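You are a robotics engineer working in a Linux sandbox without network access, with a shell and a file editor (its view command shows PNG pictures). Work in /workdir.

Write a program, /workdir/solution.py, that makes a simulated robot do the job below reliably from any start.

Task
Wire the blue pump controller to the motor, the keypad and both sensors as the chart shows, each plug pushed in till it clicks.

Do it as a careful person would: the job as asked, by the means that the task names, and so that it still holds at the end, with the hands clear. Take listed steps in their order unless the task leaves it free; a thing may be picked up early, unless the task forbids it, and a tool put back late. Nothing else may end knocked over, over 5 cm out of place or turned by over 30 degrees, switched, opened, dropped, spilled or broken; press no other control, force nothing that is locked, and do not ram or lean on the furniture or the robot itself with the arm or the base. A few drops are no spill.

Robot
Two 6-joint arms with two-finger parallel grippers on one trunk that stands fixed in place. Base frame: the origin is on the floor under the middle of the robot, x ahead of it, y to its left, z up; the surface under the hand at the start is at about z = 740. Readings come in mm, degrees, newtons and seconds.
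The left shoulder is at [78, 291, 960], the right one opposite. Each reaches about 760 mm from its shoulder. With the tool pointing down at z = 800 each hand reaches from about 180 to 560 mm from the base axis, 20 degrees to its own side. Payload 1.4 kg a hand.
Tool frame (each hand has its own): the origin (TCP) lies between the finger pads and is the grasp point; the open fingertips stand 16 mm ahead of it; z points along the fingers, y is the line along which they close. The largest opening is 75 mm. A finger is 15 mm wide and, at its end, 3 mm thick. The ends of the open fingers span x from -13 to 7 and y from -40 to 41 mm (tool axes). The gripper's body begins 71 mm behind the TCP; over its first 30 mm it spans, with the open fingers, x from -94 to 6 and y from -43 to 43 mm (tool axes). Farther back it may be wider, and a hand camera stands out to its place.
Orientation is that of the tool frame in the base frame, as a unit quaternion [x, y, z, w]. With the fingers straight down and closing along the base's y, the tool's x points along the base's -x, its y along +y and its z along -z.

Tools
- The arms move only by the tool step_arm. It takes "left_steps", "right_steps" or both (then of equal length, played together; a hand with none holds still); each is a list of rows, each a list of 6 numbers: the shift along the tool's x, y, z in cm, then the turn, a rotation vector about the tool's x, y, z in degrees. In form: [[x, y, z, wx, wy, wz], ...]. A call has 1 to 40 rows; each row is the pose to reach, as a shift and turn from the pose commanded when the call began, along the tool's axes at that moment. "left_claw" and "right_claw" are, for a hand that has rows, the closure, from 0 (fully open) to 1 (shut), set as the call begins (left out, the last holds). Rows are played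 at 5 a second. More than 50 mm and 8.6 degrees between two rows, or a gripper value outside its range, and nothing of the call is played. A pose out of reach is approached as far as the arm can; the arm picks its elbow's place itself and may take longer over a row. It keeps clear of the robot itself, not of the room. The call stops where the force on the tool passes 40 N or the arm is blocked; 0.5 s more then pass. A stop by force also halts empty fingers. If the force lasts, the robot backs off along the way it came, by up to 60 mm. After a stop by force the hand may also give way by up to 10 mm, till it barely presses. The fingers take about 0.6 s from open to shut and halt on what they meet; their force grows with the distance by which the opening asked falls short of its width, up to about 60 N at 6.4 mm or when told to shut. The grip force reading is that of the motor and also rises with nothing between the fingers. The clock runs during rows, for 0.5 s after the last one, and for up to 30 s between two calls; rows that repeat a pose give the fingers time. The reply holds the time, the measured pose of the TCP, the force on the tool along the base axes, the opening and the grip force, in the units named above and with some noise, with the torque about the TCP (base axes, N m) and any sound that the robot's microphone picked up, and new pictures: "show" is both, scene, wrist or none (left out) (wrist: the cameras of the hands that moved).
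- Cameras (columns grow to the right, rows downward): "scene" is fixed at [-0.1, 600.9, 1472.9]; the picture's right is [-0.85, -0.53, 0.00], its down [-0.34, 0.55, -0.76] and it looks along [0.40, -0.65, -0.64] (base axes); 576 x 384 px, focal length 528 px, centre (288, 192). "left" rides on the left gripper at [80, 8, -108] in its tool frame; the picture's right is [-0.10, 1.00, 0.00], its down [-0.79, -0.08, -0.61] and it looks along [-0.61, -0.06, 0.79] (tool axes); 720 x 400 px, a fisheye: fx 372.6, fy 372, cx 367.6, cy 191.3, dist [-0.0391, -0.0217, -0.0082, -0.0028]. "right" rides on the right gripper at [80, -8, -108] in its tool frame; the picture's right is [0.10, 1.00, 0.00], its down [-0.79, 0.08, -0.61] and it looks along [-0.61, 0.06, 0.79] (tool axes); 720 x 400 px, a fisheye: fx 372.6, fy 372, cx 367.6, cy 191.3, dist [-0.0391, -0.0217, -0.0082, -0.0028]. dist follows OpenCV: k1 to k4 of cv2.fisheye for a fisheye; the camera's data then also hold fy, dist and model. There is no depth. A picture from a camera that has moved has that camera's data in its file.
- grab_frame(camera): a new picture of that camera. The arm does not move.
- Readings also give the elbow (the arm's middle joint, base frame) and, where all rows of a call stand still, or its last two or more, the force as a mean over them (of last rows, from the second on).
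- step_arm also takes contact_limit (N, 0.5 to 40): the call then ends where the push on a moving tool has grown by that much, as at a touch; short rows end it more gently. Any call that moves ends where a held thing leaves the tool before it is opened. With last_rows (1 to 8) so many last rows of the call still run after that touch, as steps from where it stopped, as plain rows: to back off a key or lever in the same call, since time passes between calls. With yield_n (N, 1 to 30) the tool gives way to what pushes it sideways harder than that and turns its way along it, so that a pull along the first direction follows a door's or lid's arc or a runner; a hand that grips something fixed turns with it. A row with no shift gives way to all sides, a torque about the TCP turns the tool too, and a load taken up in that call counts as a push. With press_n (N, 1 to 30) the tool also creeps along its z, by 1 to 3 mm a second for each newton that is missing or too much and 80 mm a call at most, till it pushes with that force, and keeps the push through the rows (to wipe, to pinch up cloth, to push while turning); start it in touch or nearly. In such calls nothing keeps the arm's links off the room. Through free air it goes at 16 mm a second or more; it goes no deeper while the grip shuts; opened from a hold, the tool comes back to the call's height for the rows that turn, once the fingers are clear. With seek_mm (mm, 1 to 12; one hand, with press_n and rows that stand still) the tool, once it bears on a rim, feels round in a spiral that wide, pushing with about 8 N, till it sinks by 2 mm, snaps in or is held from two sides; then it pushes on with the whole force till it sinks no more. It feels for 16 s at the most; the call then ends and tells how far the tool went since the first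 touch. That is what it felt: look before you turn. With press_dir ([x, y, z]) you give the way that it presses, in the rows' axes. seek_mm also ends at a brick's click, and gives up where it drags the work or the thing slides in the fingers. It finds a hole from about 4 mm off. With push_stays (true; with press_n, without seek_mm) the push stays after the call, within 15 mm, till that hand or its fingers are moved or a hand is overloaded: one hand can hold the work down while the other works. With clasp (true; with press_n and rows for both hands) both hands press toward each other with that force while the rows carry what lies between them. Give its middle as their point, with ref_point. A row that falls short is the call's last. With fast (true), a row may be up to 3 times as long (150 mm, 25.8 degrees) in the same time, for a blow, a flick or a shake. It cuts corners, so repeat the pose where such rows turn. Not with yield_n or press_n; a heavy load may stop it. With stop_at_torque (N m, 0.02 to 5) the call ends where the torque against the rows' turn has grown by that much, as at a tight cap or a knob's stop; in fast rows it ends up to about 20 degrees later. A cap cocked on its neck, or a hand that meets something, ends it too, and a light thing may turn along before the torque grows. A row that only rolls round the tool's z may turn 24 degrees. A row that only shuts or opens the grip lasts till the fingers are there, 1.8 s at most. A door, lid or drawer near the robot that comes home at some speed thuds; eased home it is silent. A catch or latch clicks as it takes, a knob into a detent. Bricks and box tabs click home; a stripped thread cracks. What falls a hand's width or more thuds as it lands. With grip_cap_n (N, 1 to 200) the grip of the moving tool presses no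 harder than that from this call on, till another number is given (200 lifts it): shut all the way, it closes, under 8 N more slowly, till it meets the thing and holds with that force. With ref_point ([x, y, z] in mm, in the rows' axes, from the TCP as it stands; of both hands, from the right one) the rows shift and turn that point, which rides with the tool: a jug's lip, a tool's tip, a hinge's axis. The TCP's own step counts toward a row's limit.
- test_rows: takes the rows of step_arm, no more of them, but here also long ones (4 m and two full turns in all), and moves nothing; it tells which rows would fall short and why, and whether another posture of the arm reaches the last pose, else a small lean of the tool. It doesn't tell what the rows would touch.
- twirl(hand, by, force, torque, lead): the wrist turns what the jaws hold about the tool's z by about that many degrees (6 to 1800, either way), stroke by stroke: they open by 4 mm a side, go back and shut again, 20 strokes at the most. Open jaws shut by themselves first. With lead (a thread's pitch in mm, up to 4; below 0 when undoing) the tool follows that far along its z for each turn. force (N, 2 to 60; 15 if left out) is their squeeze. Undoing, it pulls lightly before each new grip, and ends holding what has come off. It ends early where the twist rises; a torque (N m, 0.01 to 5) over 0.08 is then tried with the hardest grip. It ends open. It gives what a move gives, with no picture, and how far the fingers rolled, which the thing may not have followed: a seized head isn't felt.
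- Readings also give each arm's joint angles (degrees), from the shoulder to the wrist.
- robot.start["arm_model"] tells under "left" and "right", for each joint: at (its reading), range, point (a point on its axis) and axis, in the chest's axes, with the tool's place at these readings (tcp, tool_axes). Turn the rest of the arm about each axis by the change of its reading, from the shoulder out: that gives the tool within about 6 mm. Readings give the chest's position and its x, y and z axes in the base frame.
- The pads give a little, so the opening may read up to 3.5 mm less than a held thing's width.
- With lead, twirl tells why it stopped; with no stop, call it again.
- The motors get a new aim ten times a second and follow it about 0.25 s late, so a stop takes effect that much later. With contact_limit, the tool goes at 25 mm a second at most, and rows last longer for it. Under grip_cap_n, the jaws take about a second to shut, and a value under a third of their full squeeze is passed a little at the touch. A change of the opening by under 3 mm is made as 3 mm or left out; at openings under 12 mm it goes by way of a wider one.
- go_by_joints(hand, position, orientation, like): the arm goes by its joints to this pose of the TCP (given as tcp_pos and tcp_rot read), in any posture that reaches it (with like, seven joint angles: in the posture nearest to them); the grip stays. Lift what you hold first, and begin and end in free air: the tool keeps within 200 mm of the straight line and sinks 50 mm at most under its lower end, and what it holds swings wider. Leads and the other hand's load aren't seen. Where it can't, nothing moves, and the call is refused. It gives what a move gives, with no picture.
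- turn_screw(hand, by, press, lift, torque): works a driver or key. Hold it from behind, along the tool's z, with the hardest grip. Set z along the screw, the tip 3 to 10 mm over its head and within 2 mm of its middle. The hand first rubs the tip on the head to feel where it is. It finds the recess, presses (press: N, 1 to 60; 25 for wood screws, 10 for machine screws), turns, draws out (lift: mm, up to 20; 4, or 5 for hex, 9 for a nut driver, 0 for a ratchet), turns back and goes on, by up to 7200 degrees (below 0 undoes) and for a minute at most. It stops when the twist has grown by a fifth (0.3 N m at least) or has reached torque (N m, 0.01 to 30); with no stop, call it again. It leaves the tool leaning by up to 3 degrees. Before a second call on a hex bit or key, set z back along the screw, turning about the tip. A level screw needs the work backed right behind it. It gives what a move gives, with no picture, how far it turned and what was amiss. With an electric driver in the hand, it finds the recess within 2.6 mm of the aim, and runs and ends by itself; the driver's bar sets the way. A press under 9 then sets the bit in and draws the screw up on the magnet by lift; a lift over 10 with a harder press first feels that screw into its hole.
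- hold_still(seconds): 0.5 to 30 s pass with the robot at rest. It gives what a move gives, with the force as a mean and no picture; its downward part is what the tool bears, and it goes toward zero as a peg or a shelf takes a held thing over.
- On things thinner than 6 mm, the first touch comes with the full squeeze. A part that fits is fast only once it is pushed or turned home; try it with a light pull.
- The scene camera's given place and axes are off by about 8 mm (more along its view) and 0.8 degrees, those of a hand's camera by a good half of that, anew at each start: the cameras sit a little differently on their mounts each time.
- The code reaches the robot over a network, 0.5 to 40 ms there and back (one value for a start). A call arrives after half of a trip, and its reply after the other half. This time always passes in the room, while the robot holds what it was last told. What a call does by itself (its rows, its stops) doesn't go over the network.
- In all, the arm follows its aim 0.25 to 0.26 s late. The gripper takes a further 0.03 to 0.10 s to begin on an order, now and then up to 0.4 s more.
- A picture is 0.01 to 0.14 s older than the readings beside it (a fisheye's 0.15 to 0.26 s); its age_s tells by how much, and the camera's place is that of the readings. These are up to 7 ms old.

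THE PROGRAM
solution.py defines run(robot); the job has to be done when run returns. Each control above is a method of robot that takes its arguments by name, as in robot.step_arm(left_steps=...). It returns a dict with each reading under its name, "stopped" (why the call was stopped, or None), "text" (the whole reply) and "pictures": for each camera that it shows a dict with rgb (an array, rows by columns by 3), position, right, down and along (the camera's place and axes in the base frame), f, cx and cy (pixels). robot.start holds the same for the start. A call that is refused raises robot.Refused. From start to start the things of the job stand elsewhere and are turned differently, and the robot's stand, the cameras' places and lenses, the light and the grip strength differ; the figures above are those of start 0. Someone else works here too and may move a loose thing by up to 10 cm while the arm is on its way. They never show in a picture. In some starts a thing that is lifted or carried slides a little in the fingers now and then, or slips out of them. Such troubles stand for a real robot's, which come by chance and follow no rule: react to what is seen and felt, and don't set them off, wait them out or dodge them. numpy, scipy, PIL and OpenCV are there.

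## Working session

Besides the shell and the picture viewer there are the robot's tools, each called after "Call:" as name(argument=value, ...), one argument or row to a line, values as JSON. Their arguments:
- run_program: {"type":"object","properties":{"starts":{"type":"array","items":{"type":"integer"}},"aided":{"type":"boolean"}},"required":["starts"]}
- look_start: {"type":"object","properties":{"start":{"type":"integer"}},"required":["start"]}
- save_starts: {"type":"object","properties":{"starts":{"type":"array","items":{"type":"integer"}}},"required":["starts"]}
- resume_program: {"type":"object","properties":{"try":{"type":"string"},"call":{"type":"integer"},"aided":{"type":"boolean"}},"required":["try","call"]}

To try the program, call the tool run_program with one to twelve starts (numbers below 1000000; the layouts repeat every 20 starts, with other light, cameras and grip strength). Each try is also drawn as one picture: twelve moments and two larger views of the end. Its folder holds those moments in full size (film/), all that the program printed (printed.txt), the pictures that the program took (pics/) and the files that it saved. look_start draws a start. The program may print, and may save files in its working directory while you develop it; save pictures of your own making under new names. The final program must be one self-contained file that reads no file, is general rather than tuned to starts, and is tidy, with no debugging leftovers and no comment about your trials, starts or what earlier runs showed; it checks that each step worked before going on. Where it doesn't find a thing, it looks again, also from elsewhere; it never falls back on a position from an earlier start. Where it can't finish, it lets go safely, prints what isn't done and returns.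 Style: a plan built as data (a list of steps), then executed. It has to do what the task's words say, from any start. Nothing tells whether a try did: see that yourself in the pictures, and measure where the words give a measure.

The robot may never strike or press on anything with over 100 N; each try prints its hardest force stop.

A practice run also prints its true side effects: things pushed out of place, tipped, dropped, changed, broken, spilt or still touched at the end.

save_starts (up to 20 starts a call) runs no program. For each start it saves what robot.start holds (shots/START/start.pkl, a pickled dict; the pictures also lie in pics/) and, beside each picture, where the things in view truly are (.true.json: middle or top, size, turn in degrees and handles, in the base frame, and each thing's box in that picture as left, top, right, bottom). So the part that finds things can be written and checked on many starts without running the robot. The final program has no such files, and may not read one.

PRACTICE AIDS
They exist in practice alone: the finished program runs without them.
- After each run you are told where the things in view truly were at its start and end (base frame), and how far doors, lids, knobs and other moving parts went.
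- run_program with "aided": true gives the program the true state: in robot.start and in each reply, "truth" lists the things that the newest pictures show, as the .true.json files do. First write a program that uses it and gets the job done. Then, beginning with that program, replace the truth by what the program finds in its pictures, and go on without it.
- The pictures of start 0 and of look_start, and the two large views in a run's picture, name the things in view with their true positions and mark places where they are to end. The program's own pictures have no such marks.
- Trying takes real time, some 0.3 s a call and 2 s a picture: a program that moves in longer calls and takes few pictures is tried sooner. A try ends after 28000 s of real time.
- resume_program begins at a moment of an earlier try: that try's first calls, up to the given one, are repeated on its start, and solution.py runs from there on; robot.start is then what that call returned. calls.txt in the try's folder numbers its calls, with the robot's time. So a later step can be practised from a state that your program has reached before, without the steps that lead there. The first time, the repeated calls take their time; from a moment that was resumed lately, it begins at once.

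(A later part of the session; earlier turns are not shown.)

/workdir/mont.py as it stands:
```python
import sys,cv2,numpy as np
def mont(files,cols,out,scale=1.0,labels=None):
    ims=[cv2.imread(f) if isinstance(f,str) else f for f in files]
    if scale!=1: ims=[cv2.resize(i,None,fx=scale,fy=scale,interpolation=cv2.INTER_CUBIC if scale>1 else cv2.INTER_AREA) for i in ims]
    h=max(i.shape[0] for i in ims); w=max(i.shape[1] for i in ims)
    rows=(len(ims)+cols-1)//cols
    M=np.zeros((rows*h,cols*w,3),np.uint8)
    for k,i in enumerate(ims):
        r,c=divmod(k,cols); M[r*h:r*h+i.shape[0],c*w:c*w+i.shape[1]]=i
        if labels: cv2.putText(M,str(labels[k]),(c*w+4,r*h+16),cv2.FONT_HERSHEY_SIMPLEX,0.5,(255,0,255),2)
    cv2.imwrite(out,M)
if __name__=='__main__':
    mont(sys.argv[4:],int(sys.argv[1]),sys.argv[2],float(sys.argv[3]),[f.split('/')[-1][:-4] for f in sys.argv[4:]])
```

View /workdir/tmp/a.png

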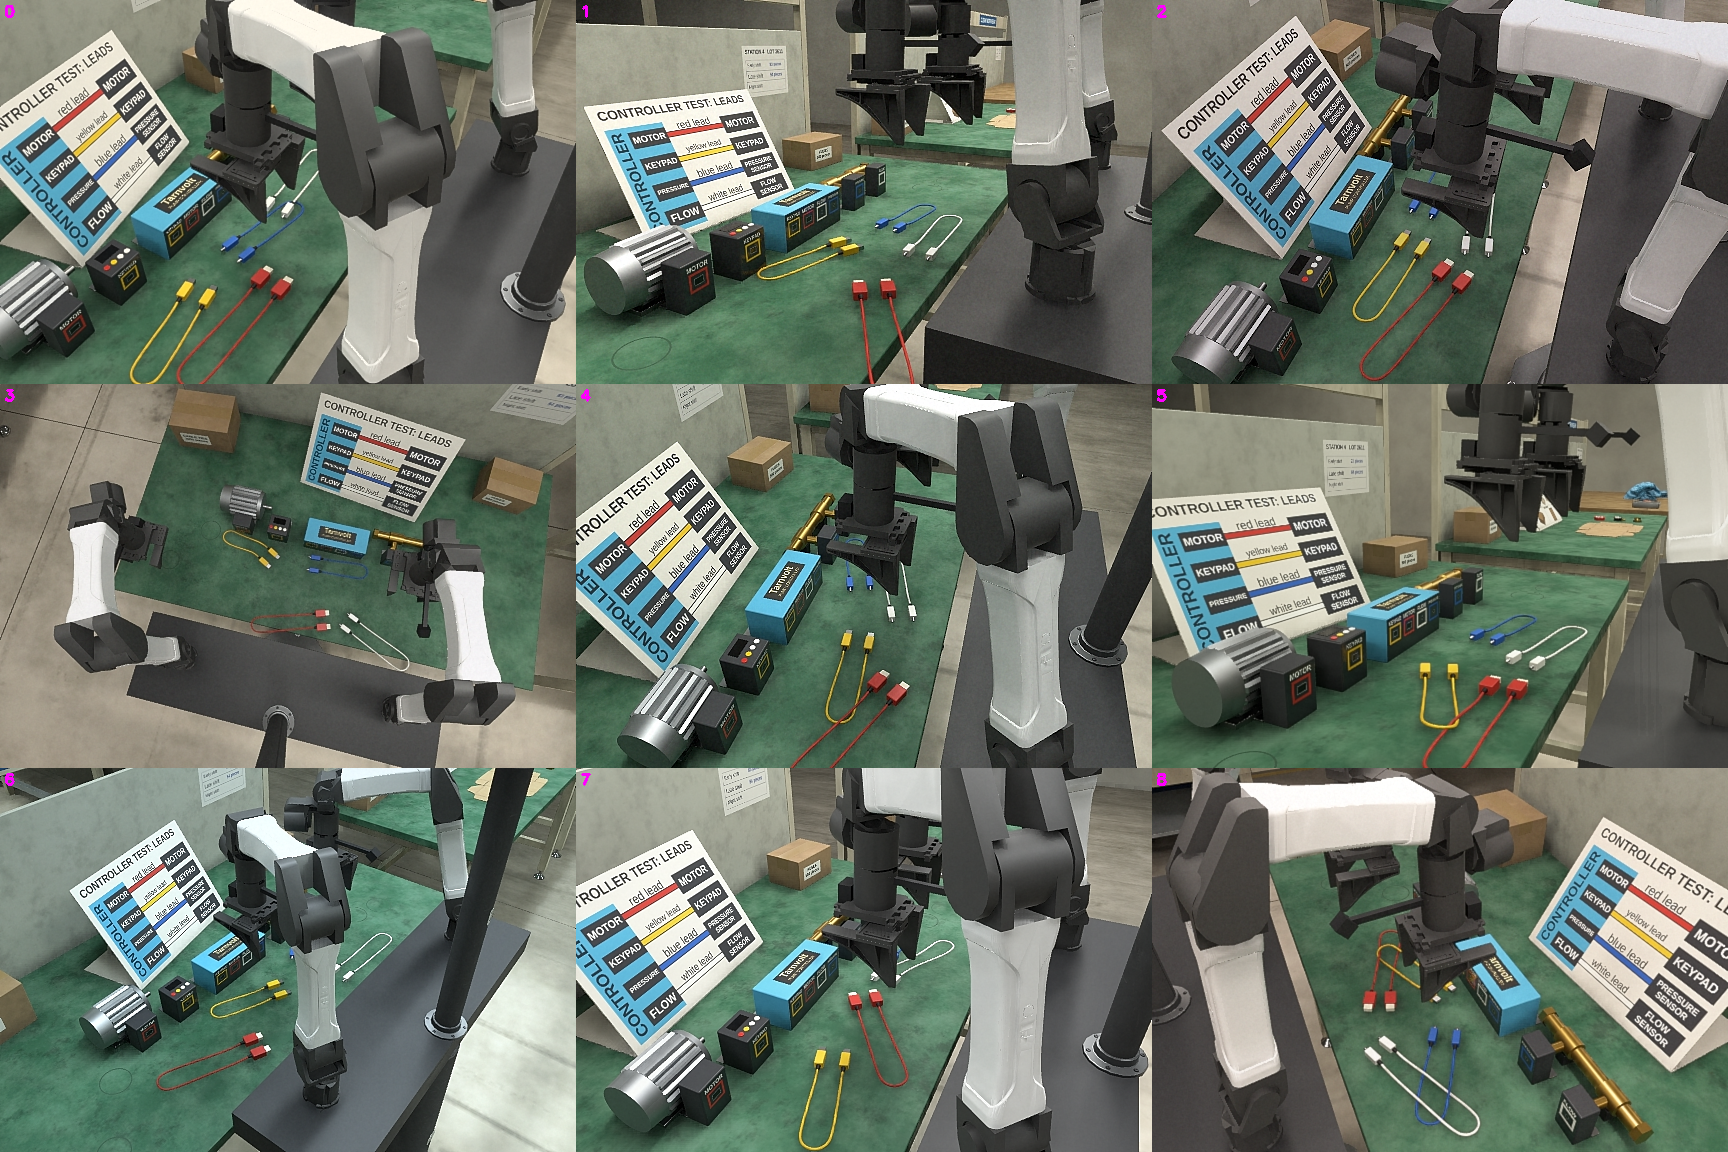

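View /workdir/tmp/b.png

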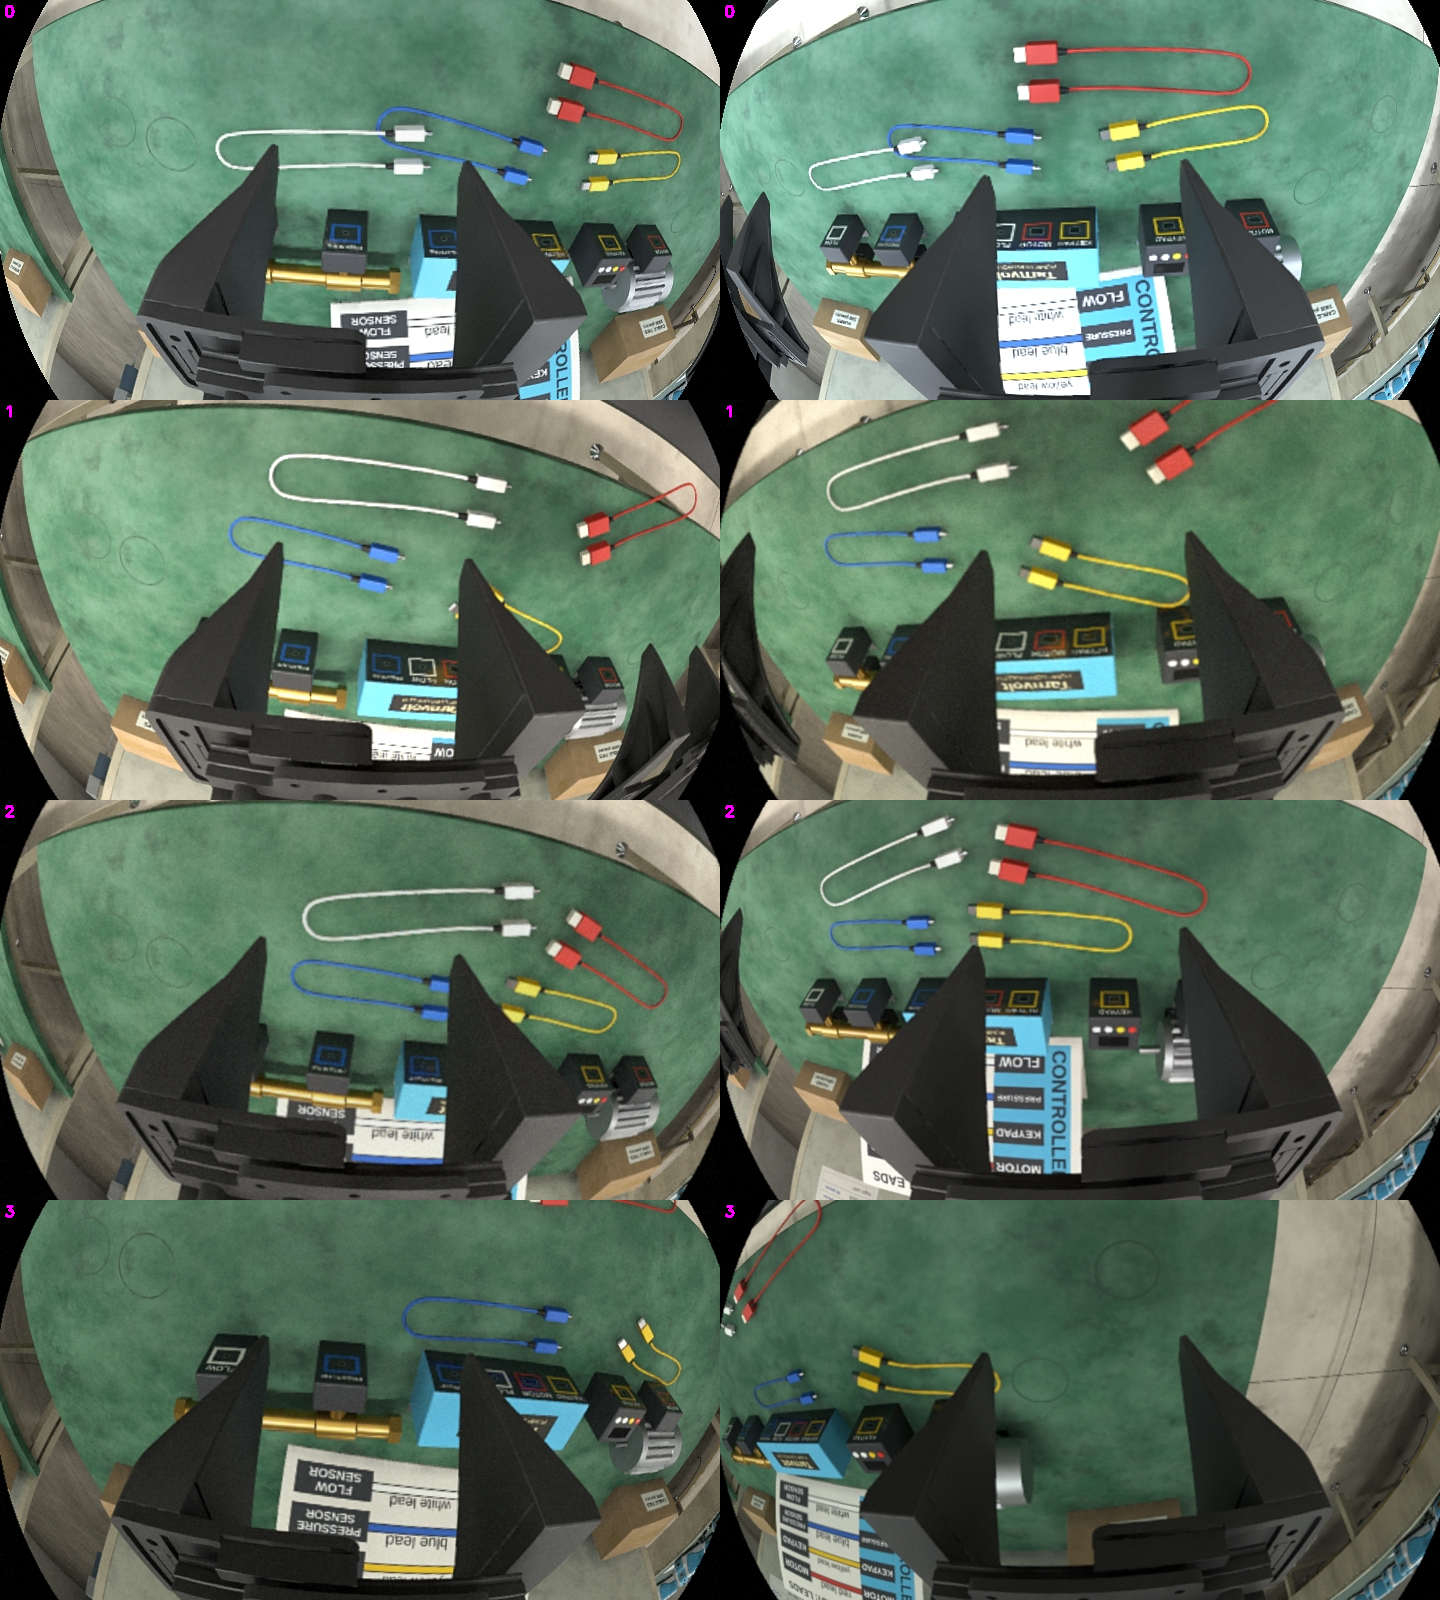

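```bash
cd /workdir; python3 -c "
from mont import *
mont([f'shots/{i}/pics/000_scene.png' for i in range(9,20)],3,'tmp/a.png',1,list(range(9,20)))
import json,pickle
for i in range(20):
    s=pickle.load(open(f'shots/{i}/start.pkl','rb'))
    T={}
    for c in ('left','right','scene'):
        for t in json.load(open(f'shots/{i}/pics/000_{c}.true.json'))['things']:
            T[(t['name'],tuple(t['centre']))]=t
    print(i,'L',s['left_tcp_pos'],s['left_tcp_rot'],'R',s['right_tcp_pos'],s['right_tcp_rot'],s['chest position'], s['arm_model']['left']['point'][0])
    for k,t in sorted(T.items()):
        if 'plug' in t['name']: print('    ',t['name'],t['centre'],t['yaw'],t['tilt'],t['foot_top_z'])
        elif 'lead' not in t['name']: print(t)
"
```

```text
0 L [295.4, 154.0, 1011.3] [0.003, 1.0, -0.002, 0.0] R [311.0, -121.2, 989.6] [-0.002, 1.0, 0.0, 0.002] [-0.1, -0.0, 960.1] [60.0, 300.0, -40.9]
     blue plug [421.0, 66.0, 747.0] -9.0 90 [740.0, 754.0]
     blue plug [465.0, 59.0, 747.0] -10.0 90 [740.0, 754.0]
     red plug [323.0, 103.0, 748.0] 177.0 90 [740.0, 756.0]
     red plug [367.0, 101.0, 748.0] 177.0 90 [740.0, 756.0]
     white plug [421.0, -78.0, 747.0] 6.0 89 [740.0, 755.0]
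     white plug [465.0, -74.0, 747.0] 5.0 90 [740.0, 754.0]
     yellow plug [422.0, 184.0, 747.0] -170.0 90 [740.0, 754.0]
     yellow plug [465.0, 192.0, 747.0] -170.0 90 [740.0, 754.0]
1 L [298.1, 147.5, 989.7] [0.003, 1.0, -0.003, -0.001] R [262.4, -78.9, 989.5] [-0.002, 1.0, 0.0, 0.003] [-0.0, -0.0, 960.2] [60.0, 300.0, -40.9]
     blue plug [398.0, -50.0, 747.0] -7.0 90 [740.0, 754.0]
     blue plug [442.0, -56.0, 747.0] -7.0 90 [740.0, 754.0]
     red plug [309.0, 200.0, 748.0] -147.0 90 [740.0, 756.0]
     red plug [346.0, 224.0, 748.0] -147.0 90 [740.0, 756.0]
     white plug [293.0, 45.0, 747.0] 2.0 90 [740.0, 754.0]
     white plug [337.0, 47.0, 747.0] 2.0 90 [740.0, 754.0]
     yellow plug [436.0, 94.0, 747.0] 151.0 90 [740.0, 754.0]
     yellow plug [474.0, 72.0, 747.0] 151.0 90 [740.0, 754.0]
2 L [288.4, 264.7, 1034.5] [0.001, 1.0, -0.005, -0.005] R [269.2, -50.9, 989.5] [-0.001, 1.0, 0.001, 0.004] [0.0, 0.0, 960.2] [60.0, 300.0, -40.9]
     blue plug [439.0, 32.0, 747.0] -2.0 90 [740.0, 754.0]
     blue plug [483.0, 31.0, 747.0] -2.0 90 [740.0, 754.0]
     red plug [333.0, 185.0, 748.0] 163.0 90 [740.0, 756.0]
     red plug [375.0, 172.0, 748.0] 163.0 90 [740.0, 756.0]
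     white plug [311.0, 87.0, 747.0] 12.0 90 [740.0, 754.0]
     white plug [354.0, 97.0, 747.0] 12.0 90 [740.0, 754.0]
     yellow plug [428.0, 135.0, 747.0] 172.0 90 [740.0, 754.0]
     yellow plug [471.0, 129.0, 747.0] 172.0 90 [740.0, 754.0]
3 L [282.4, 433.3, 987.6] [-0.003, 1.0, 0.007, 0.0] R [351.1, -239.5, 989.3] [-0.001, 1.0, 0.003, 0.0] [0.2, 0.2, 960.0] [60.0, 300.0, -40.9]
     blue plug [417.0, -4.0, 747.0] 4.0 90 [740.0, 754.0]
     blue plug [461.0, 0.0, 747.0] 4.0 90 [740.0, 754.0]
     red plug [240.0, -69.0, 748.0] -163.0 90 [740.0, 756.0]
     red plug [282.0, -56.0, 748.0] -163.0 90 [740.0, 756.0]
     white plug [252.0, -144.0, 747.0] -24.0 90 [740.0, 754.0]
     white plug [292.0, -162.0, 747.0] -24.0 90 [740.0, 754.0]
     yellow plug [406.0, 165.0, 747.0] 150.0 90 [740.0, 754.0]
     yellow plug [445.0, 143.0, 747.0] 150.0 90 [740.0, 754.0]
4 L [268.7, 53.1, 990.4] [0.001, 1.0, -0.001, 0.004] R [275.3, -188.9, 1033.0] [0.002, 1.0, 0.003, 0.0] [0.2, 0.1, 960.1] [60.0, 300.0, -40.9]
     blue plug [388.0, -172.0, 747.0] 22.0 90 [740.0, 754.0]
     blue plug [428.0, -156.0, 747.0] 22.0 90 [740.0, 754.0]
     red plug [257.0, 105.0, 748.0] 156.0 90 [740.0, 756.0]
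     red plug [297.0, 89.0, 749.0] 159.0 88 [739.0, 758.0]
     white plug [276.0, -104.0, 747.0] 21.0 90 [740.0, 754.0]
     white plug [317.0, -89.0, 747.0] 21.0 90 [740.0, 754.0]
     yellow plug [338.0, 4.0, 747.0] -173.0 90 [740.0, 754.0]
     yellow plug [381.0, 9.0, 747.0] -174.0 90 [740.0, 754.0]
5 L [310.1, 122.8, 989.9] [-0.001, 1.0, -0.003, -0.002] R [304.0, -144.9, 992.7] [-0.001, 1.0, 0.004, 0.01] [-0.0, 0.0, 960.1] [60.0, 300.0, -40.9]
     blue plug [409.0, -76.0, 747.0] -10.0 90 [740.0, 754.0]
     blue plug [452.0, -83.0, 747.0] -10.0 90 [740.0, 754.0]
     red plug [310.0, 112.0, 748.0] 179.0 90 [740.0, 756.0]
     red plug [351.0, 119.0, 748.0] 179.0 90 [740.0, 756.0]
     white plug [311.0, 3.0, 747.0] -11.0 90 [740.0, 754.0]
     white plug [355.0, -6.0, 747.0] -11.0 90 [740.0, 754.0]
     yellow plug [423.0, 94.0, 747.0] -155.0 90 [740.0, 754.0]
     yellow plug [463.0, 111.0, 747.0] -153.0 90 [740.0, 754.0]
6 L [289.7, 165.1, 1017.3] [0.0, 1.0, -0.002, -0.001] R [312.3, -117.7, 989.8] [-0.001, 1.0, 0.002, 0.002] [-0.0, 0.1, 959.9] [60.0, 300.0, -40.9]
     blue plug [399.0, -124.0, 747.0] 33.0 90 [740.0, 754.0]
     blue plug [436.0, -100.0, 747.0] 33.0 90 [740.0, 754.0]
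     red plug [278.0, 230.0, 748.0] 155.0 90 [740.0, 756.0]
     red plug [317.0, 212.0, 748.0] 155.0 90 [740.0, 756.0]
     white plug [259.0, -111.0, 747.0] -2.0 90 [740.0, 754.0]
     white plug [303.0, -113.0, 747.0] -3.0 90 [740.0, 754.0]
     yellow plug [356.0, 52.0, 747.0] 154.0 90 [740.0, 754.0]
     yellow plug [395.0, 33.0, 747.0] 154.0 90 [740.0, 754.0]
7 L [259.2, 85.9, 989.8] [0.001, 1.0, -0.002, 0.002] R [297.6, -148.6, 989.1] [-0.001, 1.0, 0.003, -0.001] [-0.0, -0.3, 960.1] [60.0, 300.0, -40.9]
     blue plug [404.0, -258.0, 747.0] 3.0 90 [740.0, 754.0]
     blue plug [448.0, -256.0, 747.0] 3.0 90 [740.0, 754.0]
     red plug [381.0, -102.0, 748.0] -142.0 90 [740.0, 756.0]
     red plug [415.0, -75.0, 748.0] -142.0 90 [740.0, 756.0]
     white plug [369.0, -177.0, 747.0] -8.0 90 [740.0, 754.0]
     white plug [413.0, -183.0, 747.0] -8.0 90 [740.0, 754.0]
     yellow plug [360.0, 80.0, 747.0] -162.0 90 [740.0, 754.0]
     yellow plug [402.0, 94.0, 747.0] -162.0 90 [740.0, 754.0]
8 L [272.6, 12.3, 991.0] [0.002, 1.0, -0.004, 0.003] R [320.1, -229.6, 989.2] [0.0, 1.0, 0.003, -0.001] [-0.0, -0.0, 959.9] [60.0, 300.0, -40.9]
     blue plug [376.0, -152.0, 747.0] -34.0 90 [740.0, 754.0]
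     blue plug [413.0, -175.0, 747.0] -31.0 90 [740.0, 754.0]
     red plug [298.0, -18.0, 748.0] 154.0 90 [740.0, 756.0]
     red plug [335.0, -34.0, 748.0] 159.0 90 [740.0, 756.0]
     white plug [260.0, -152.0, 747.0] 20.0 90 [740.0, 754.0]
     white plug [293.0, -138.0, 747.0] 23.0 89 [740.0, 755.0]
     yellow plug [412.0, -51.0, 747.0] -159.0 90 [740.0, 754.0]
     yellow plug [454.0, -34.0, 747.0] -161.0 90 [740.0, 754.0]
9 L [299.2, 252.9, 988.3] [0.001, 1.0, -0.003, -0.008] R [268.6, -57.1, 990.1] [0.0, 1.0, 0.002, 0.005] [0.0, 0.1, 959.9] [60.0, 300.0, -40.9]
     blue plug [397.0, 45.0, 747.0] -19.0 90 [740.0, 754.0]
     blue plug [438.0, 30.0, 747.0] -19.0 90 [740.0, 754.0]
     red plug [299.0, 156.0, 748.0] -166.0 90 [740.0, 756.0]
     red plug [342.0, 167.0, 748.0] -166.0 90 [740.0, 756.0]
     white plug [300.0, 21.0, 747.0] -38.0 90 [740.0, 754.0]
     white plug [334.0, -7.0, 747.0] -38.0 90 [740.0, 754.0]
     yellow plug [421.0, 146.0, 747.0] 173.0 90 [740.0, 754.0]
     yellow plug [465.0, 141.0, 747.0] 173.0 90 [740.0, 754.0]
10 L [266.1, 58.1, 989.9] [0.003, 1.0, -0.004, -0.001] R [288.9, -167.7, 989.2] [0.001, 1.0, 0.003, 0.001] [0.1, 0.1, 960.1] [60.0, 300.0, -40.9]
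     blue plug [380.0, -115.0, 747.0] -1.0 90 [740.0, 754.0]
     blue plug [424.0, -116.0, 747.0] -1.0 90 [740.0, 754.0]
     red plug [239.0, 43.0, 748.0] -177.0 90 [740.0, 756.0]
     red plug [283.0, 45.0, 748.0] -177.0 90 [740.0, 756.0]
     white plug [258.0, -90.0, 747.0] -11.0 90 [740.0, 754.0]
     white plug [301.0, -98.0, 747.0] -11.0 90 [740.0, 754.0]
     yellow plug [387.0, 50.0, 747.0] 174.0 90 [740.0, 754.0]
     yellow plug [431.0, 46.0, 747.0] 174.0 90 [740.0, 754.0]
11 L [268.3, 54.4, 989.7] [0.002, 1.0, 0.002, 0.003] R [306.4, -141.1, 992.6] [0.001, 1.0, 0.004, 0.011] [-0.0, 0.0, 960.1] [60.0, 300.0, -40.9]
     blue plug [417.0, -114.0, 747.0] -12.0 90 [740.0, 754.0]
     blue plug [460.0, -123.0, 747.0] -12.0 90 [740.0, 754.0]
     red plug [297.0, 81.0, 748.0] -163.0 90 [740.0, 756.0]
     red plug [339.0, 94.0, 748.0] -163.0 90 [740.0, 756.0]
     white plug [316.0, -85.0, 747.0] -10.0 90 [740.0, 754.0]
     white plug [360.0, -93.0, 747.0] -10.0 90 [740.0, 754.0]
     yellow plug [415.0, -19.0, 747.0] 157.0 90 [740.0, 754.0]
     yellow plug [456.0, -36.0, 747.0] 157.0 90 [740.0, 754.0]
12 L [328.3, 218.2, 990.2] [0.0, 1.0, -0.005, 0.001] R [268.1, -55.4, 989.3] [-0.001, 1.0, -0.001, 0.003] [0.2, -0.1, 959.9] [60.0, 300.0, -40.9]
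     blue plug [392.0, -106.0, 747.0] -14.0 90 [740.0, 754.0]
     blue plug [434.0, -118.0, 747.0] -15.0 90 [740.0, 754.0]
     red plug [277.0, 251.0, 748.0] -165.0 90 [740.0, 756.0]
     red plug [319.0, 263.0, 748.0] -165.0 90 [740.0, 756.0]
     white plug [284.0, -15.0, 747.0] 8.0 90 [740.0, 754.0]
     white plug [328.0, -8.0, 747.0] 8.0 90 [740.0, 754.0]
     yellow plug [401.0, 55.0, 747.0] 173.0 90 [740.0, 754.0]
     yellow plug [445.0, 50.0, 747.0] 173.0 90 [740.0, 754.0]
13 L [270.1, 45.4, 990.2] [0.001, 1.0, -0.001, 0.004] R [297.2, -259.2, 989.4] [0.0, 1.0, 0.004, 0.003] [-0.1, 0.1, 959.9] [60.0, 300.0, -40.9]
     blue plug [413.0, -265.0, 747.0] -1.0 90 [740.0, 754.0]
     blue plug [457.0, -266.0, 747.0] -1.0 90 [740.0, 754.0]
     red plug [266.0, 26.0, 748.0] 162.0 90 [740.0, 756.0]
     red plug [308.0, 12.0, 748.0] 162.0 90 [740.0, 756.0]
     white plug [296.0, -139.0, 747.0] -13.0 90 [740.0, 754.0]
     white plug [339.0, -150.0, 747.0] -13.0 90 [740.0, 754.0]
     yellow plug [391.0, -76.0, 747.0] -161.0 90 [740.0, 754.0]
     yellow plug [432.0, -61.0, 747.0] -161.0 90 [740.0, 754.0]
14 L [310.7, 244.2, 988.9] [-0.001, 1.0, 0.001, 0.001] R [269.9, -28.3, 1013.2] [-0.001, 1.0, 0.004, -0.002] [0.1, -0.1, 960.1] [60.0, 300.0, -40.9]
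     blue plug [442.0, 47.0, 747.0] -5.0 90 [740.0, 754.0]
     blue plug [486.0, 43.0, 747.0] -5.0 90 [740.0, 754.0]
     red plug [292.0, 168.0, 748.0] -155.0 90 [740.0, 756.0]
     red plug [332.0, 187.0, 748.0] -155.0 90 [740.0, 756.0]
     white plug [291.0, 94.0, 747.0] -18.0 90 [740.0, 754.0]
     white plug [333.0, 81.0, 747.0] -18.0 90 [740.0, 754.0]
     yellow plug [418.0, 161.0, 747.0] 159.0 90 [740.0, 754.0]
     yellow plug [459.0, 146.0, 747.0] 159.0 90 [740.0, 754.0]
15 L [312.5, 114.6, 990.0] [0.003, 1.0, -0.004, 0.001] R [302.8, -138.3, 989.2] [-0.001, 1.0, 0.002, -0.001] [-0.1, 0.2, 960.1] [60.0, 300.0, -40.9]
     blue plug [360.0, 15.0, 747.0] -6.0 90 [740.0, 754.0]
     blue plug [404.0, 10.0, 747.0] -6.0 90 [740.0, 754.0]
     red plug [252.0, 105.0, 748.0] 176.0 90 [740.0, 756.0]
     red plug [296.0, 102.0, 748.0] 176.0 90 [740.0, 756.0]
     white plug [320.0, -57.0, 747.0] -20.0 90 [740.0, 754.0]
     white plug [362.0, -70.0, 748.0] -22.0 87 [740.0, 756.0]
     yellow plug [376.0, 88.0, 747.0] -172.0 90 [740.0, 754.0]
     yellow plug [420.0, 94.0, 747.0] -172.0 90 [740.0, 754.0]
16 L [288.7, 167.0, 1025.1] [0.0, 1.0, -0.004, 0.0] R [316.2, -107.6, 989.7] [-0.001, 1.0, 0.0, 0.003] [-0.0, -0.1, 959.8] [60.0, 300.0, -40.9]
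     blue plug [366.0, -48.0, 747.0] -10.0 90 [740.0, 754.0]
     blue plug [406.0, -72.0, 747.0] -8.0 90 [740.0, 754.0]
     red plug [284.0, 147.0, 748.0] -175.0 90 [740.0, 756.0]
     red plug [328.0, 152.0, 748.0] -175.0 90 [740.0, 756.0]
     white plug [263.0, -71.0, 747.0] 19.0 90 [740.0, 754.0]
     white plug [304.0, -56.0, 747.0] 15.0 90 [740.0, 754.0]
     yellow plug [386.0, 42.0, 747.0] -152.0 90 [740.0, 754.0]
     yellow plug [425.0, 63.0, 747.0] -152.0 90 [740.0, 754.0]
17 L [263.0, 69.7, 1025.9] [0.002, 1.0, -0.007, 0.001] R [295.4, -260.8, 1034.0] [0.0, 1.0, 0.003, 0.001] [-0.1, 0.0, 960.1] [60.0, 300.0, -40.9]
     blue plug [383.0, -71.0, 747.0] -2.0 90 [740.0, 754.0]
     blue plug [427.0, -73.0, 747.0] -2.0 90 [740.0, 754.0]
     red plug [290.0, -1.0, 748.0] 178.0 90 [740.0, 756.0]
     red plug [334.0, -3.0, 748.0] 178.0 90 [740.0, 756.0]
     white plug [274.0, -186.0, 747.0] -1.0 90 [740.0, 754.0]
     white plug [318.0, -186.0, 747.0] -1.0 90 [740.0, 754.0]
     yellow plug [440.0, 46.0, 747.0] 160.0 90 [740.0, 754.0]
     yellow plug [482.0, 31.0, 747.0] 160.0 90 [740.0, 754.0]
18 L [298.1, 148.9, 989.4] [-0.001, 1.0, -0.003, -0.002] R [259.6, -85.8, 989.0] [-0.002, 1.0, 0.0, 0.004] [0.2, -0.1, 959.9] [60.0, 300.0, -40.9]
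     blue plug [409.0, 80.0, 747.0] -5.0 90 [740.0, 754.0]
     blue plug [453.0, 76.0, 747.0] -5.0 90 [740.0, 754.0]
     red plug [285.0, 58.0, 748.0] 174.0 90 [740.0, 756.0]
     red plug [329.0, 54.0, 748.0] 174.0 90 [740.0, 756.0]
     white plug [326.0, -126.0, 747.0] 0.0 90 [740.0, 754.0]
     white plug [371.0, -126.0, 747.0] 0.0 90 [740.0, 754.0]
     yellow plug [402.0, 198.0, 747.0] -178.0 90 [740.0, 754.0]
     yellow plug [446.0, 199.0, 747.0] -178.0 90 [740.0, 754.0]
19 L [267.4, 48.3, 990.7] [0.004, 1.0, 0.005, -0.001] R [336.1, -269.8, 989.9] [0.0, 1.0, 0.004, 0.004] [0.1, -0.0, 960.0] [60.0, 300.0, -40.9]
     blue plug [376.0, -284.0, 747.0] -2.0 90 [740.0, 754.0]
     blue plug [420.0, -285.0, 747.0] -2.0 90 [740.0, 754.0]
     red plug [316.0, -87.0, 748.0] -156.0 90 [740.0, 756.0]
     red plug [357.0, -70.0, 748.0] -156.0 90 [740.0, 756.0]
     white plug [327.0, -202.0, 747.0] -3.0 90 [740.0, 754.0]
     white plug [371.0, -205.0, 747.0] -3.0 90 [740.0, 754.0]
     yellow plug [404.0, -49.0, 747.0] 179.0 90 [740.0, 754.0]
     yellow plug [448.0, -50.0, 747.0] 179.0 90 [740.0, 754.0]
```

View /workdir/tmp/a.png

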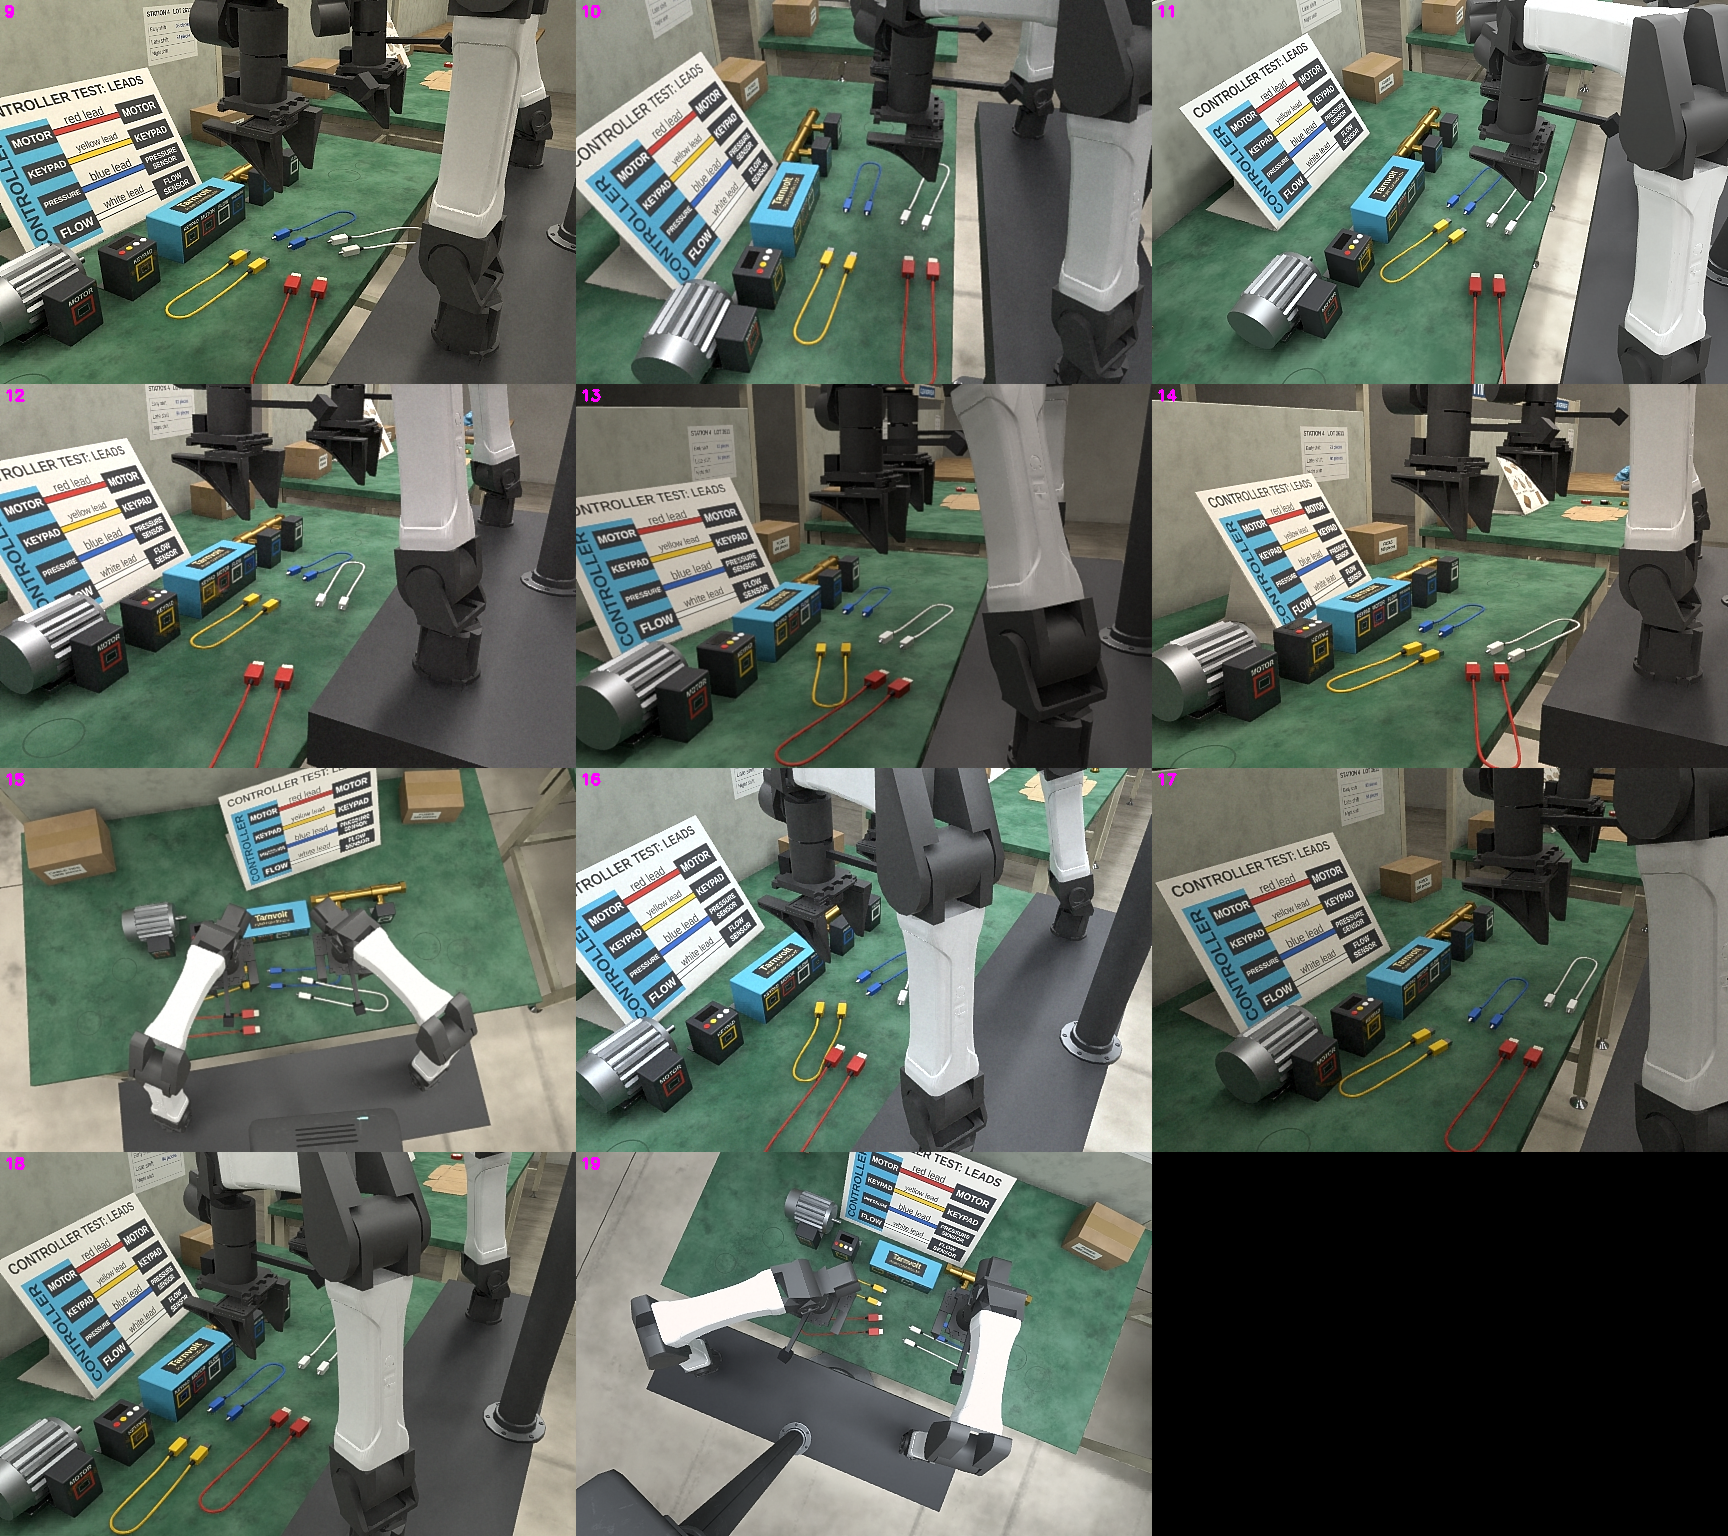

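```bash
cd /workdir; cat > solution.py <<'E'
import numpy as np, pickle, os, sys, time
from scipy.spatial.transform import Rotation as Rot
def toolR(yaw,tilt):
    R0=np.array([[-1,0,0],[0,1,0],[0,0,-1.]])
    return Rot.from_euler('z',yaw,degrees=True).as_matrix()@Rot.from_euler('y',-tilt,degrees=True).as_matrix()@R0
def run(robot):
    print(os.getcwd(), sys.argv, [m for m in dir(robot) if not m.startswith('_')])
    s=robot.start
    print(s.keys()); print(s.get('truth'))
    cmd={h:(np.array(s[h+'_tcp_pos']),Rot.from_quat(s[h+'_tcp_rot']).as_matrix()) for h in ('left','right')}
    log=[]
    def move(h,p,R,show='wrist',**k):
        p0,R0=cmd[h]; d=R0.T@(np.array(p)-p0); w=Rot.from_matrix(R0.T@R).as_rotvec(degrees=True)
        n=int(max(np.linalg.norm(d)/30,np.linalg.norm(w)/6))+1
        rows=[list(d*i/n/10)+list(w*i/n) for i in range(1,n+1)]
        rows+=[rows[-1]]*2
        t=time.time()
        r=robot.step_arm(**{h+'_steps':rows},show=show,**k)
        cmd[h]=(np.array(p,float),R)
        Rm=Rot.from_quat(r[h+'_tcp_rot']).as_matrix()
        print(h,p,'err',np.round(np.array(r[h+'_tcp_pos'])-p,1),np.round(Rot.from_matrix(Rm@R.T).as_rotvec(degrees=True),2),r[h+'_force'],r['stopped'],r['t'],r[h+'_joint angles'],round(time.time()-t,2))
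        log.append(r)
        return r
    r=move('right',[330,-250,950],toolR(0,0),show='none')
    print(r['text']); print(r.keys())
    move('left',[420,60,900],toolR(0,20))
    move('left',[450,60,830],toolR(0,30))
    move('left',[470,60,800],toolR(0,35))
    move('left',[470,20,800],toolR(0,35),left_claw=0.8)
    move('left',[470,200,800],toolR(0,35),left_claw=0)
    move('left',[470,320,800],toolR(0,35))
    move('left',[420,184,850],toolR(0,20))
    move('left',[422,180,800],toolR(-80,0))
    move('left',[422,180,790],toolR(-80,25))
    move('left',[345,100,790],toolR(-90,25))
    move('left',[345,100,800],toolR(-90,0))
    move('left',[345,100,800],toolR(0,0))
    move('left',[345,60,800],toolR(0,0),left_claw=1)
    r=move('left',[300,260,950],toolR(0,0),show='both',left_claw=0)
    print(r['text'])
    move('right',[440,-100,900],toolR(0,20))
    move('right',[470,-100,800],toolR(0,35))
    move('right',[440,-75,800],toolR(0,0))
    move('right',[440,-75,790],toolR(90,25))
    move('right',[440,60,790],toolR(90,25))
    pickle.dump(log,open('log.pkl','wb'))
E
```

```text
(no output)
```

Call:
run_program(
  starts=[0],
  aided=true,
)

```text
start 0: the program ran to its end; ended at 45 s after 20 calls; force stops 0; side effects: none; picture: runs/002_start0/film.png
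truly, at the start (base frame, mm): red lead middle [351.0, 233.0, 742.0]; red plug middle [323.0, 103.0, 748.0], turned 177.0 degrees; red plug middle [367.0, 101.0, 748.0], turned 177.0 degrees; yellow lead middle [426.0, 293.0, 743.0]; yellow plug middle [422.0, 184.0, 747.0], turned -170.0 degrees; yellow plug middle [465.0, 192.0, 747.0], turned -170.0 degrees; blue lead middle [426.0, -41.0, 743.0]; blue plug middle [421.0, 66.0, 747.0], turned -9.0 degrees; blue plug middle [465.0, 59.0, 747.0], turned -10.0 degrees; white lead middle [455.0, -206.0, 743.0]; white plug middle [421.0, -78.0, 747.0], turned 6.0 degrees; white plug middle [465.0, -74.0, 747.0], turned 5.0 degrees
truly, at the end (base frame, mm): red lead middle [351.0, 233.0, 742.0]; red plug middle [323.0, 103.0, 748.0], turned 177.0 degrees; red plug middle [367.0, 101.0, 748.0], turned 177.0 degrees; yellow lead middle [426.0, 293.0, 743.0]; yellow plug middle [422.0, 184.0, 747.0], turned -170.0 degrees; yellow plug middle [465.0, 192.0, 747.0], turned -170.0 degrees; blue lead middle [426.0, -41.0, 743.0]; blue plug middle [421.0, 66.0, 747.0], turned -9.0 degrees; blue plug middle [465.0, 59.0, 747.0], turned -10.0 degrees; white lead middle [455.0, -206.0, 743.0]; white plug middle [421.0, -78.0, 747.0], turned 6.0 degrees; white plug middle [465.0, -74.0, 747.0], turned 5.0 degrees; wiring chart middle [802.0, 62.0, 873.0], turned -78.0 degrees
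ne 15.0 [18.3, 21.2, 0.0, 110.1, 29.6, 96.1, 17.2] 3.96
left [422, 180, 800] err [0.3 0.5 2.4] [-0.38 -0.28  0.55] [-0.6, 0.5, 0.4] None 18.8 [23.7, 38.2, 0.0, 95.1, 46.3, 89.8, -55.8] 5.75
left [422, 180, 790] err [-1.3  0.8 -3. ] [0.59 0.78 0.39] [0.6, -0.3, -0.9] None 20.7 [14.3, 31.4, 0.0, 110.5, 28.0, 67.8, -63.2] 3.76
left [345, 100, 790] err [-1.9  0.3 -2.4] [ 0.01  0.46 -0.18] [1.1, -0.5, -1.0] None 22.5 [30.7, 24.6, 0.0, 121.9, 20.7, 68.4, -56.9] 3.63
left [345, 100, 800] err [0.5 1.  1.5] [-0.73 -0.08 -0.  ] [-1.1, 1.1, -0.7] None 24.4 [40.2, 32.7, 0.0, 104.7, 42.1, 89.5, -49.9] 3.82
left [345, 100, 800] err [-1.4  0.  -3.1] [ 0.23  0.34 -0.46] [0.1, -1.0, -0.8] None 28.4 [31.4, 35.8, 0.0, 101.0, 43.7, 90.0, 30.9] 6.5
left [345, 60, 800] err [0.  1.1 2.1] [-0.34 -0.34 -0.11] [-0.8, 0.7, -0.4] None 29.7 [35.9, 38.6, 0.0, 94.5, 46.4, 89.8, 35.8] 3.12
left [300, 260, 950] err [-1.6 -0.4 -4.1] [0.46 0.69 0.46] [0.0, -1.3, -1.5] None 32.4 [8.3, 4.1, 0.0, 108.2, 68.4, 90.3, 8.7] 4.98
t: 32.4
left_tcp_pos: [298.4, 259.6, 945.9]
left_tcp_rot: [-0.004, 1.0, 0.004, -0.006]
left_force: [0.0, -1.3, -1.5]
left_mean force: [0.13, -0.15, -0.54]
left_moment: [0.03, -0.01, 0.02]
left_opening: 75.1
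left_finger_force: 0.1
left_joint angles: [8.3, 4.1, 0.0, 108.2, 68.4, 90.3, 8.7]
left_elbow: [99.1, 293.9, 1223.0]
right_tcp_pos: [329.0, -250.3, 949.4]
right_tcp_rot: [0.0, 1.0, -0.003, -0.001]
right_force: [1.0, 0.2, -0.5]
right_mean force: [0.5, 0.52, -0.03]
right_moment: [-0.02, -0.01, 0.01]
right_opening: 75.1
right_finger_force: 0.1
right_joint angles: [9.2, 10.3, 0.0, 100.3, 69.6, 90.4, 9.2]
right_elbow: [126.0, -289.1, 1220.0]
left joints allow a turn about the tool's z of: [130.0, -110.0]
chest position: [-0.1, -0.0, 960.1]
chest axes: [[1.0, 0.0, 0.0], [0.0, 1.0, 0.0], [0.0, 0.0, 1.0]]
right [440, -100, 900] err [-0.9 -3.1  2.4] [0.17 0.55 0.38] [-2.0, -1.0, 0.0] None 34.8 [28.2, 28.2, 0.0, 86.5, 47.9, 98.8, 26.6] 4.13
right [470, -100, 800] err [1.2 1.  5.9] [ 0.98 -0.17 -0.05] [-0.5, 1.2, 0.7] None 36.5 [29.4, 32.8, 0.0, 108.0, 7.3, 105.8, 25.3] 3.55
right [440, -75, 800] err [-0.6  1.2  3.8] [-0.11 -0.46  0.46] [-1.0, -1.2, 0.8] None 38.7 [28.3, 54.7, 0.0, 64.7, 60.2, 90.3, 27.7] 3.72
right [440, -75, 790] err [-1.3  0.  -4.7] [-0.5   0.39 -0.25] [0.4, 1.3, -0.3] None 42.8 [27.3, 41.8, 0.0, 92.8, 33.9, 68.2, -60.2] 6.55
right [440, 60, 790] err [ 2.1 -1.   3.9] [ 0.5  -0.37  0.17] [-1.1, -2.1, -0.3] None 44.8 [40.7, 55.9, 0.0, 65.0, 41.5, 71.1, -46.7] 3.8
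```

```bash
cd /workdir; ls -R runs | head -120; head -c 3500 runs/002_start0/printed.txt; cat runs/002_start0/calls.txt | cut -c1-200 | head -8
```

```text
runs:
002_start0

runs/002_start0:
calls.txt
film
film.png
log.pkl
pics
printed.txt
solution.py

runs/002_start0/film:
00_0s.png
01_6s.png
02_11s.png
03_11s.png
04_19s.png
05_24s.png
06_30s.png
07_32s.png
08_39s.png
09_39s.png
10_45s.png
11_45s.png

runs/002_start0/pics:
000_left.json
000_left.png
000_right.json
000_right.png
000_scene.json
000_scene.png
002_left.json
002_left.png
003_left.json
003_left.png
005_left.json
005_left.png
006_left.json
006_left.png
007_left.json
007_left.png
009_left.json
009_left.png
010_left.json
010_left.png
011_left.json
011_left.png
013_left.json
013_left.png
014_left.json
014_left.png
015_left.json
015_left.png
017_left.json
017_left.png
018_left.json
018_left.png
020_left.json
020_left.png
020_scene.json
020_scene.png
021_right.json
021_right.png
022_right.json
022_right.png
023_right.json
023_right.png
025_right.json
025_right.png
026_right.json
026_right.png
dict_keys(['stopped', 'text', 't', 'left_tcp_pos', 'left_tcp_rot', 'left_force', 'left_moment', 'left_opening', 'left_finger_force', 'left_joint angles', 'left_elbow', 'right_tcp_pos', 'right_tcp_rot', 'right_force', 'right_moment', 'right_opening', 'right_finger_force', 'right_joint angles', 'right_elbow', 'chest position', 'chest axes', 'truth', 'pictures', 'arm_model'])
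[{'name': 'red lead', 'centre': [351.0, 233.0, 742.0], 'corners': [[372.0, 321.0, 742.0], [338.0, 323.0, 742.0], [324.0, 128.0, 748.0], [368.0, 126.0, 748.0]], 'top_z': 748.0}, {'name': 'red plug', 'centre': [323.0, 103.0, 748.0], 'size': [22.0, 16.0, 54.0], 'yaw': 177.0, 'tilt': 90, 'foot_top_z': [740.0, 756.0]}, {'name': 'red plug', 'centre': [367.0, 101.0, 748.0], 'size': [22.0, 16.0, 54.0], 'yaw': 177.0, 'tilt': 90, 'foot_top_z': [740.0, 756.0]}, {'name': 'yellow lead', 'centre': [426.0, 293.0, 743.0], 'corners': [[461.0, 217.0, 747.0], [432.0, 360.0, 742.0], [398.0, 354.0, 742.0], [417.0, 209.0, 747.0]], 'top_z': 747.0}, {'name': 'yellow plug', 'centre': [422.0, 184.0, 747.0], 'size': [16.0, 14.0, 55.0], 'yaw': -170.0, 'tilt': 90, 'foot_top_z': [740.0, 754.0]}, {'name': 'yellow plug', 'centre': [465.0, 192.0, 747.0], 'size': [16.0, 14.0, 55.0], 'yaw': -170.0, 'tilt': 90, 'foot_top_z': [740.0, 754.0]}, {'name': 'blue lead', 'centre': [426.0, -41.0, 743.0], 'corners': [[461.0, 36.0, 747.0], [418.0, 43.0, 747.0], [399.0, -102.0, 742.0], [432.0, -107.0, 742.0]], 'top_z': 747.0}, {'name': 'blue plug', 'centre': [421.0, 66.0, 747.0], 'size': [14.0, 14.0, 52.0], 'yaw': -9.0, 'tilt': 90, 'foot_top_z': [740.0, 754.0]}, {'name': 'blue plug', 'centre': [465.0, 59.0, 747.0], 'size': [14.0, 14.0, 52.0], 'yaw': -10.0, 'tilt': 90, 'foot_top_z': [740.0, 754.0]}, {'name': 'white lead', 'centre': [455.0, -206.0, 743.0], 'corners': [[480.0, -293.0, 742.0], [467.0, -98.0, 747.0], [423.0, -102.0, 748.0], [446.0, -296.0, 742.0]], 'top_z': 748.0}, {'name': 'white plug', 'centre': [421.0, -78.0, 747.0], 'size': [14.0, 14.0, 52.0], 'yaw': 6.0, 'tilt': 89, 'foot_top_z': [740.0, 755.0]}, {'name': 'white plug', 'centre': [465.0, -74.0, 747.0], 'size': [14.0, 14.0, 52.0], 'yaw': 5.0, 'tilt': 90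, 'foot_top_z': [740.0, 754.0]}]
right [330, -250, 950] err [-0.2  0.  -0.2] [-0.46  0.11  0.  ] [0.8, 0.2, 0.7] None 2.0 [9.3, 10.4, 0.0, 100.1, 69.6, 90.4, 9.3] 2.12
t: 2.0
left_tcp_pos: [295.4, 154.1, 1011.3]
left_tcp_rot: [0.002, 1.0, -0.002, 0.0]
left_force: [0.1, 0.1, 0.2]
left_mean force: [0.41, 0.01, -0.2]
left_moment: [0.03, 0.0, 0.01]
left_opening: 75.1
left_finger_force: 0.1
left_joint angles: [27.5, 9.7, 0.0, 86.9, 83.3, 89.8, 27.3]
left_elbow: [116.8, 270.1, 1220.1]
right_tcp_pos: [329.8, -250.0, 949.8]
right_tcp_rot: [0.0, 1.0, -0.004, -0.001]
right_force: [0.8, 0.2, 0.7]
right_mean force: [0.95, -0.01, 0.2]
right_moment: [-0.02, -0.01, -0.01]
right_opening: 75.1
right_finger_force: 0.1
right_joint angles: [9.3, 10.4, 0.0, 100.1, 69.6, 90.4, 9.3]
right_elbow: [127.0, -289.1, 1219.9]
right joints allow a turn about the tool's z of: [110.0, -130.0]
chest position: [-0.1, -0.0, 960.1]
chest axes: [[1.0, 0.0, 0.0], [0.0, 1.0, 0.0], [0.0, 0.0, 1.0]]
dict_keys(['stopped', 'text', 't', 'left_tcp_pos', 'left_tcp_rot', 'left_force', 'left_mean force', 'left_moment', 'left_opening', 'left_finger_force', 'left_joint angles', 'left_elbow', 'right_tcp_pos', 'right_tcp_rot', 'right_force', 'right_mean force', 'right_moment', 'ri1 2.0 s step_arm
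2 4.3 s step_arm
3 5.9 s step_arm
4 7.2 s step_arm
5 8.6 s step_arm
6 10.9 s step_arm
7 12.8 s step_arm
8 15.0 s step_arm
```

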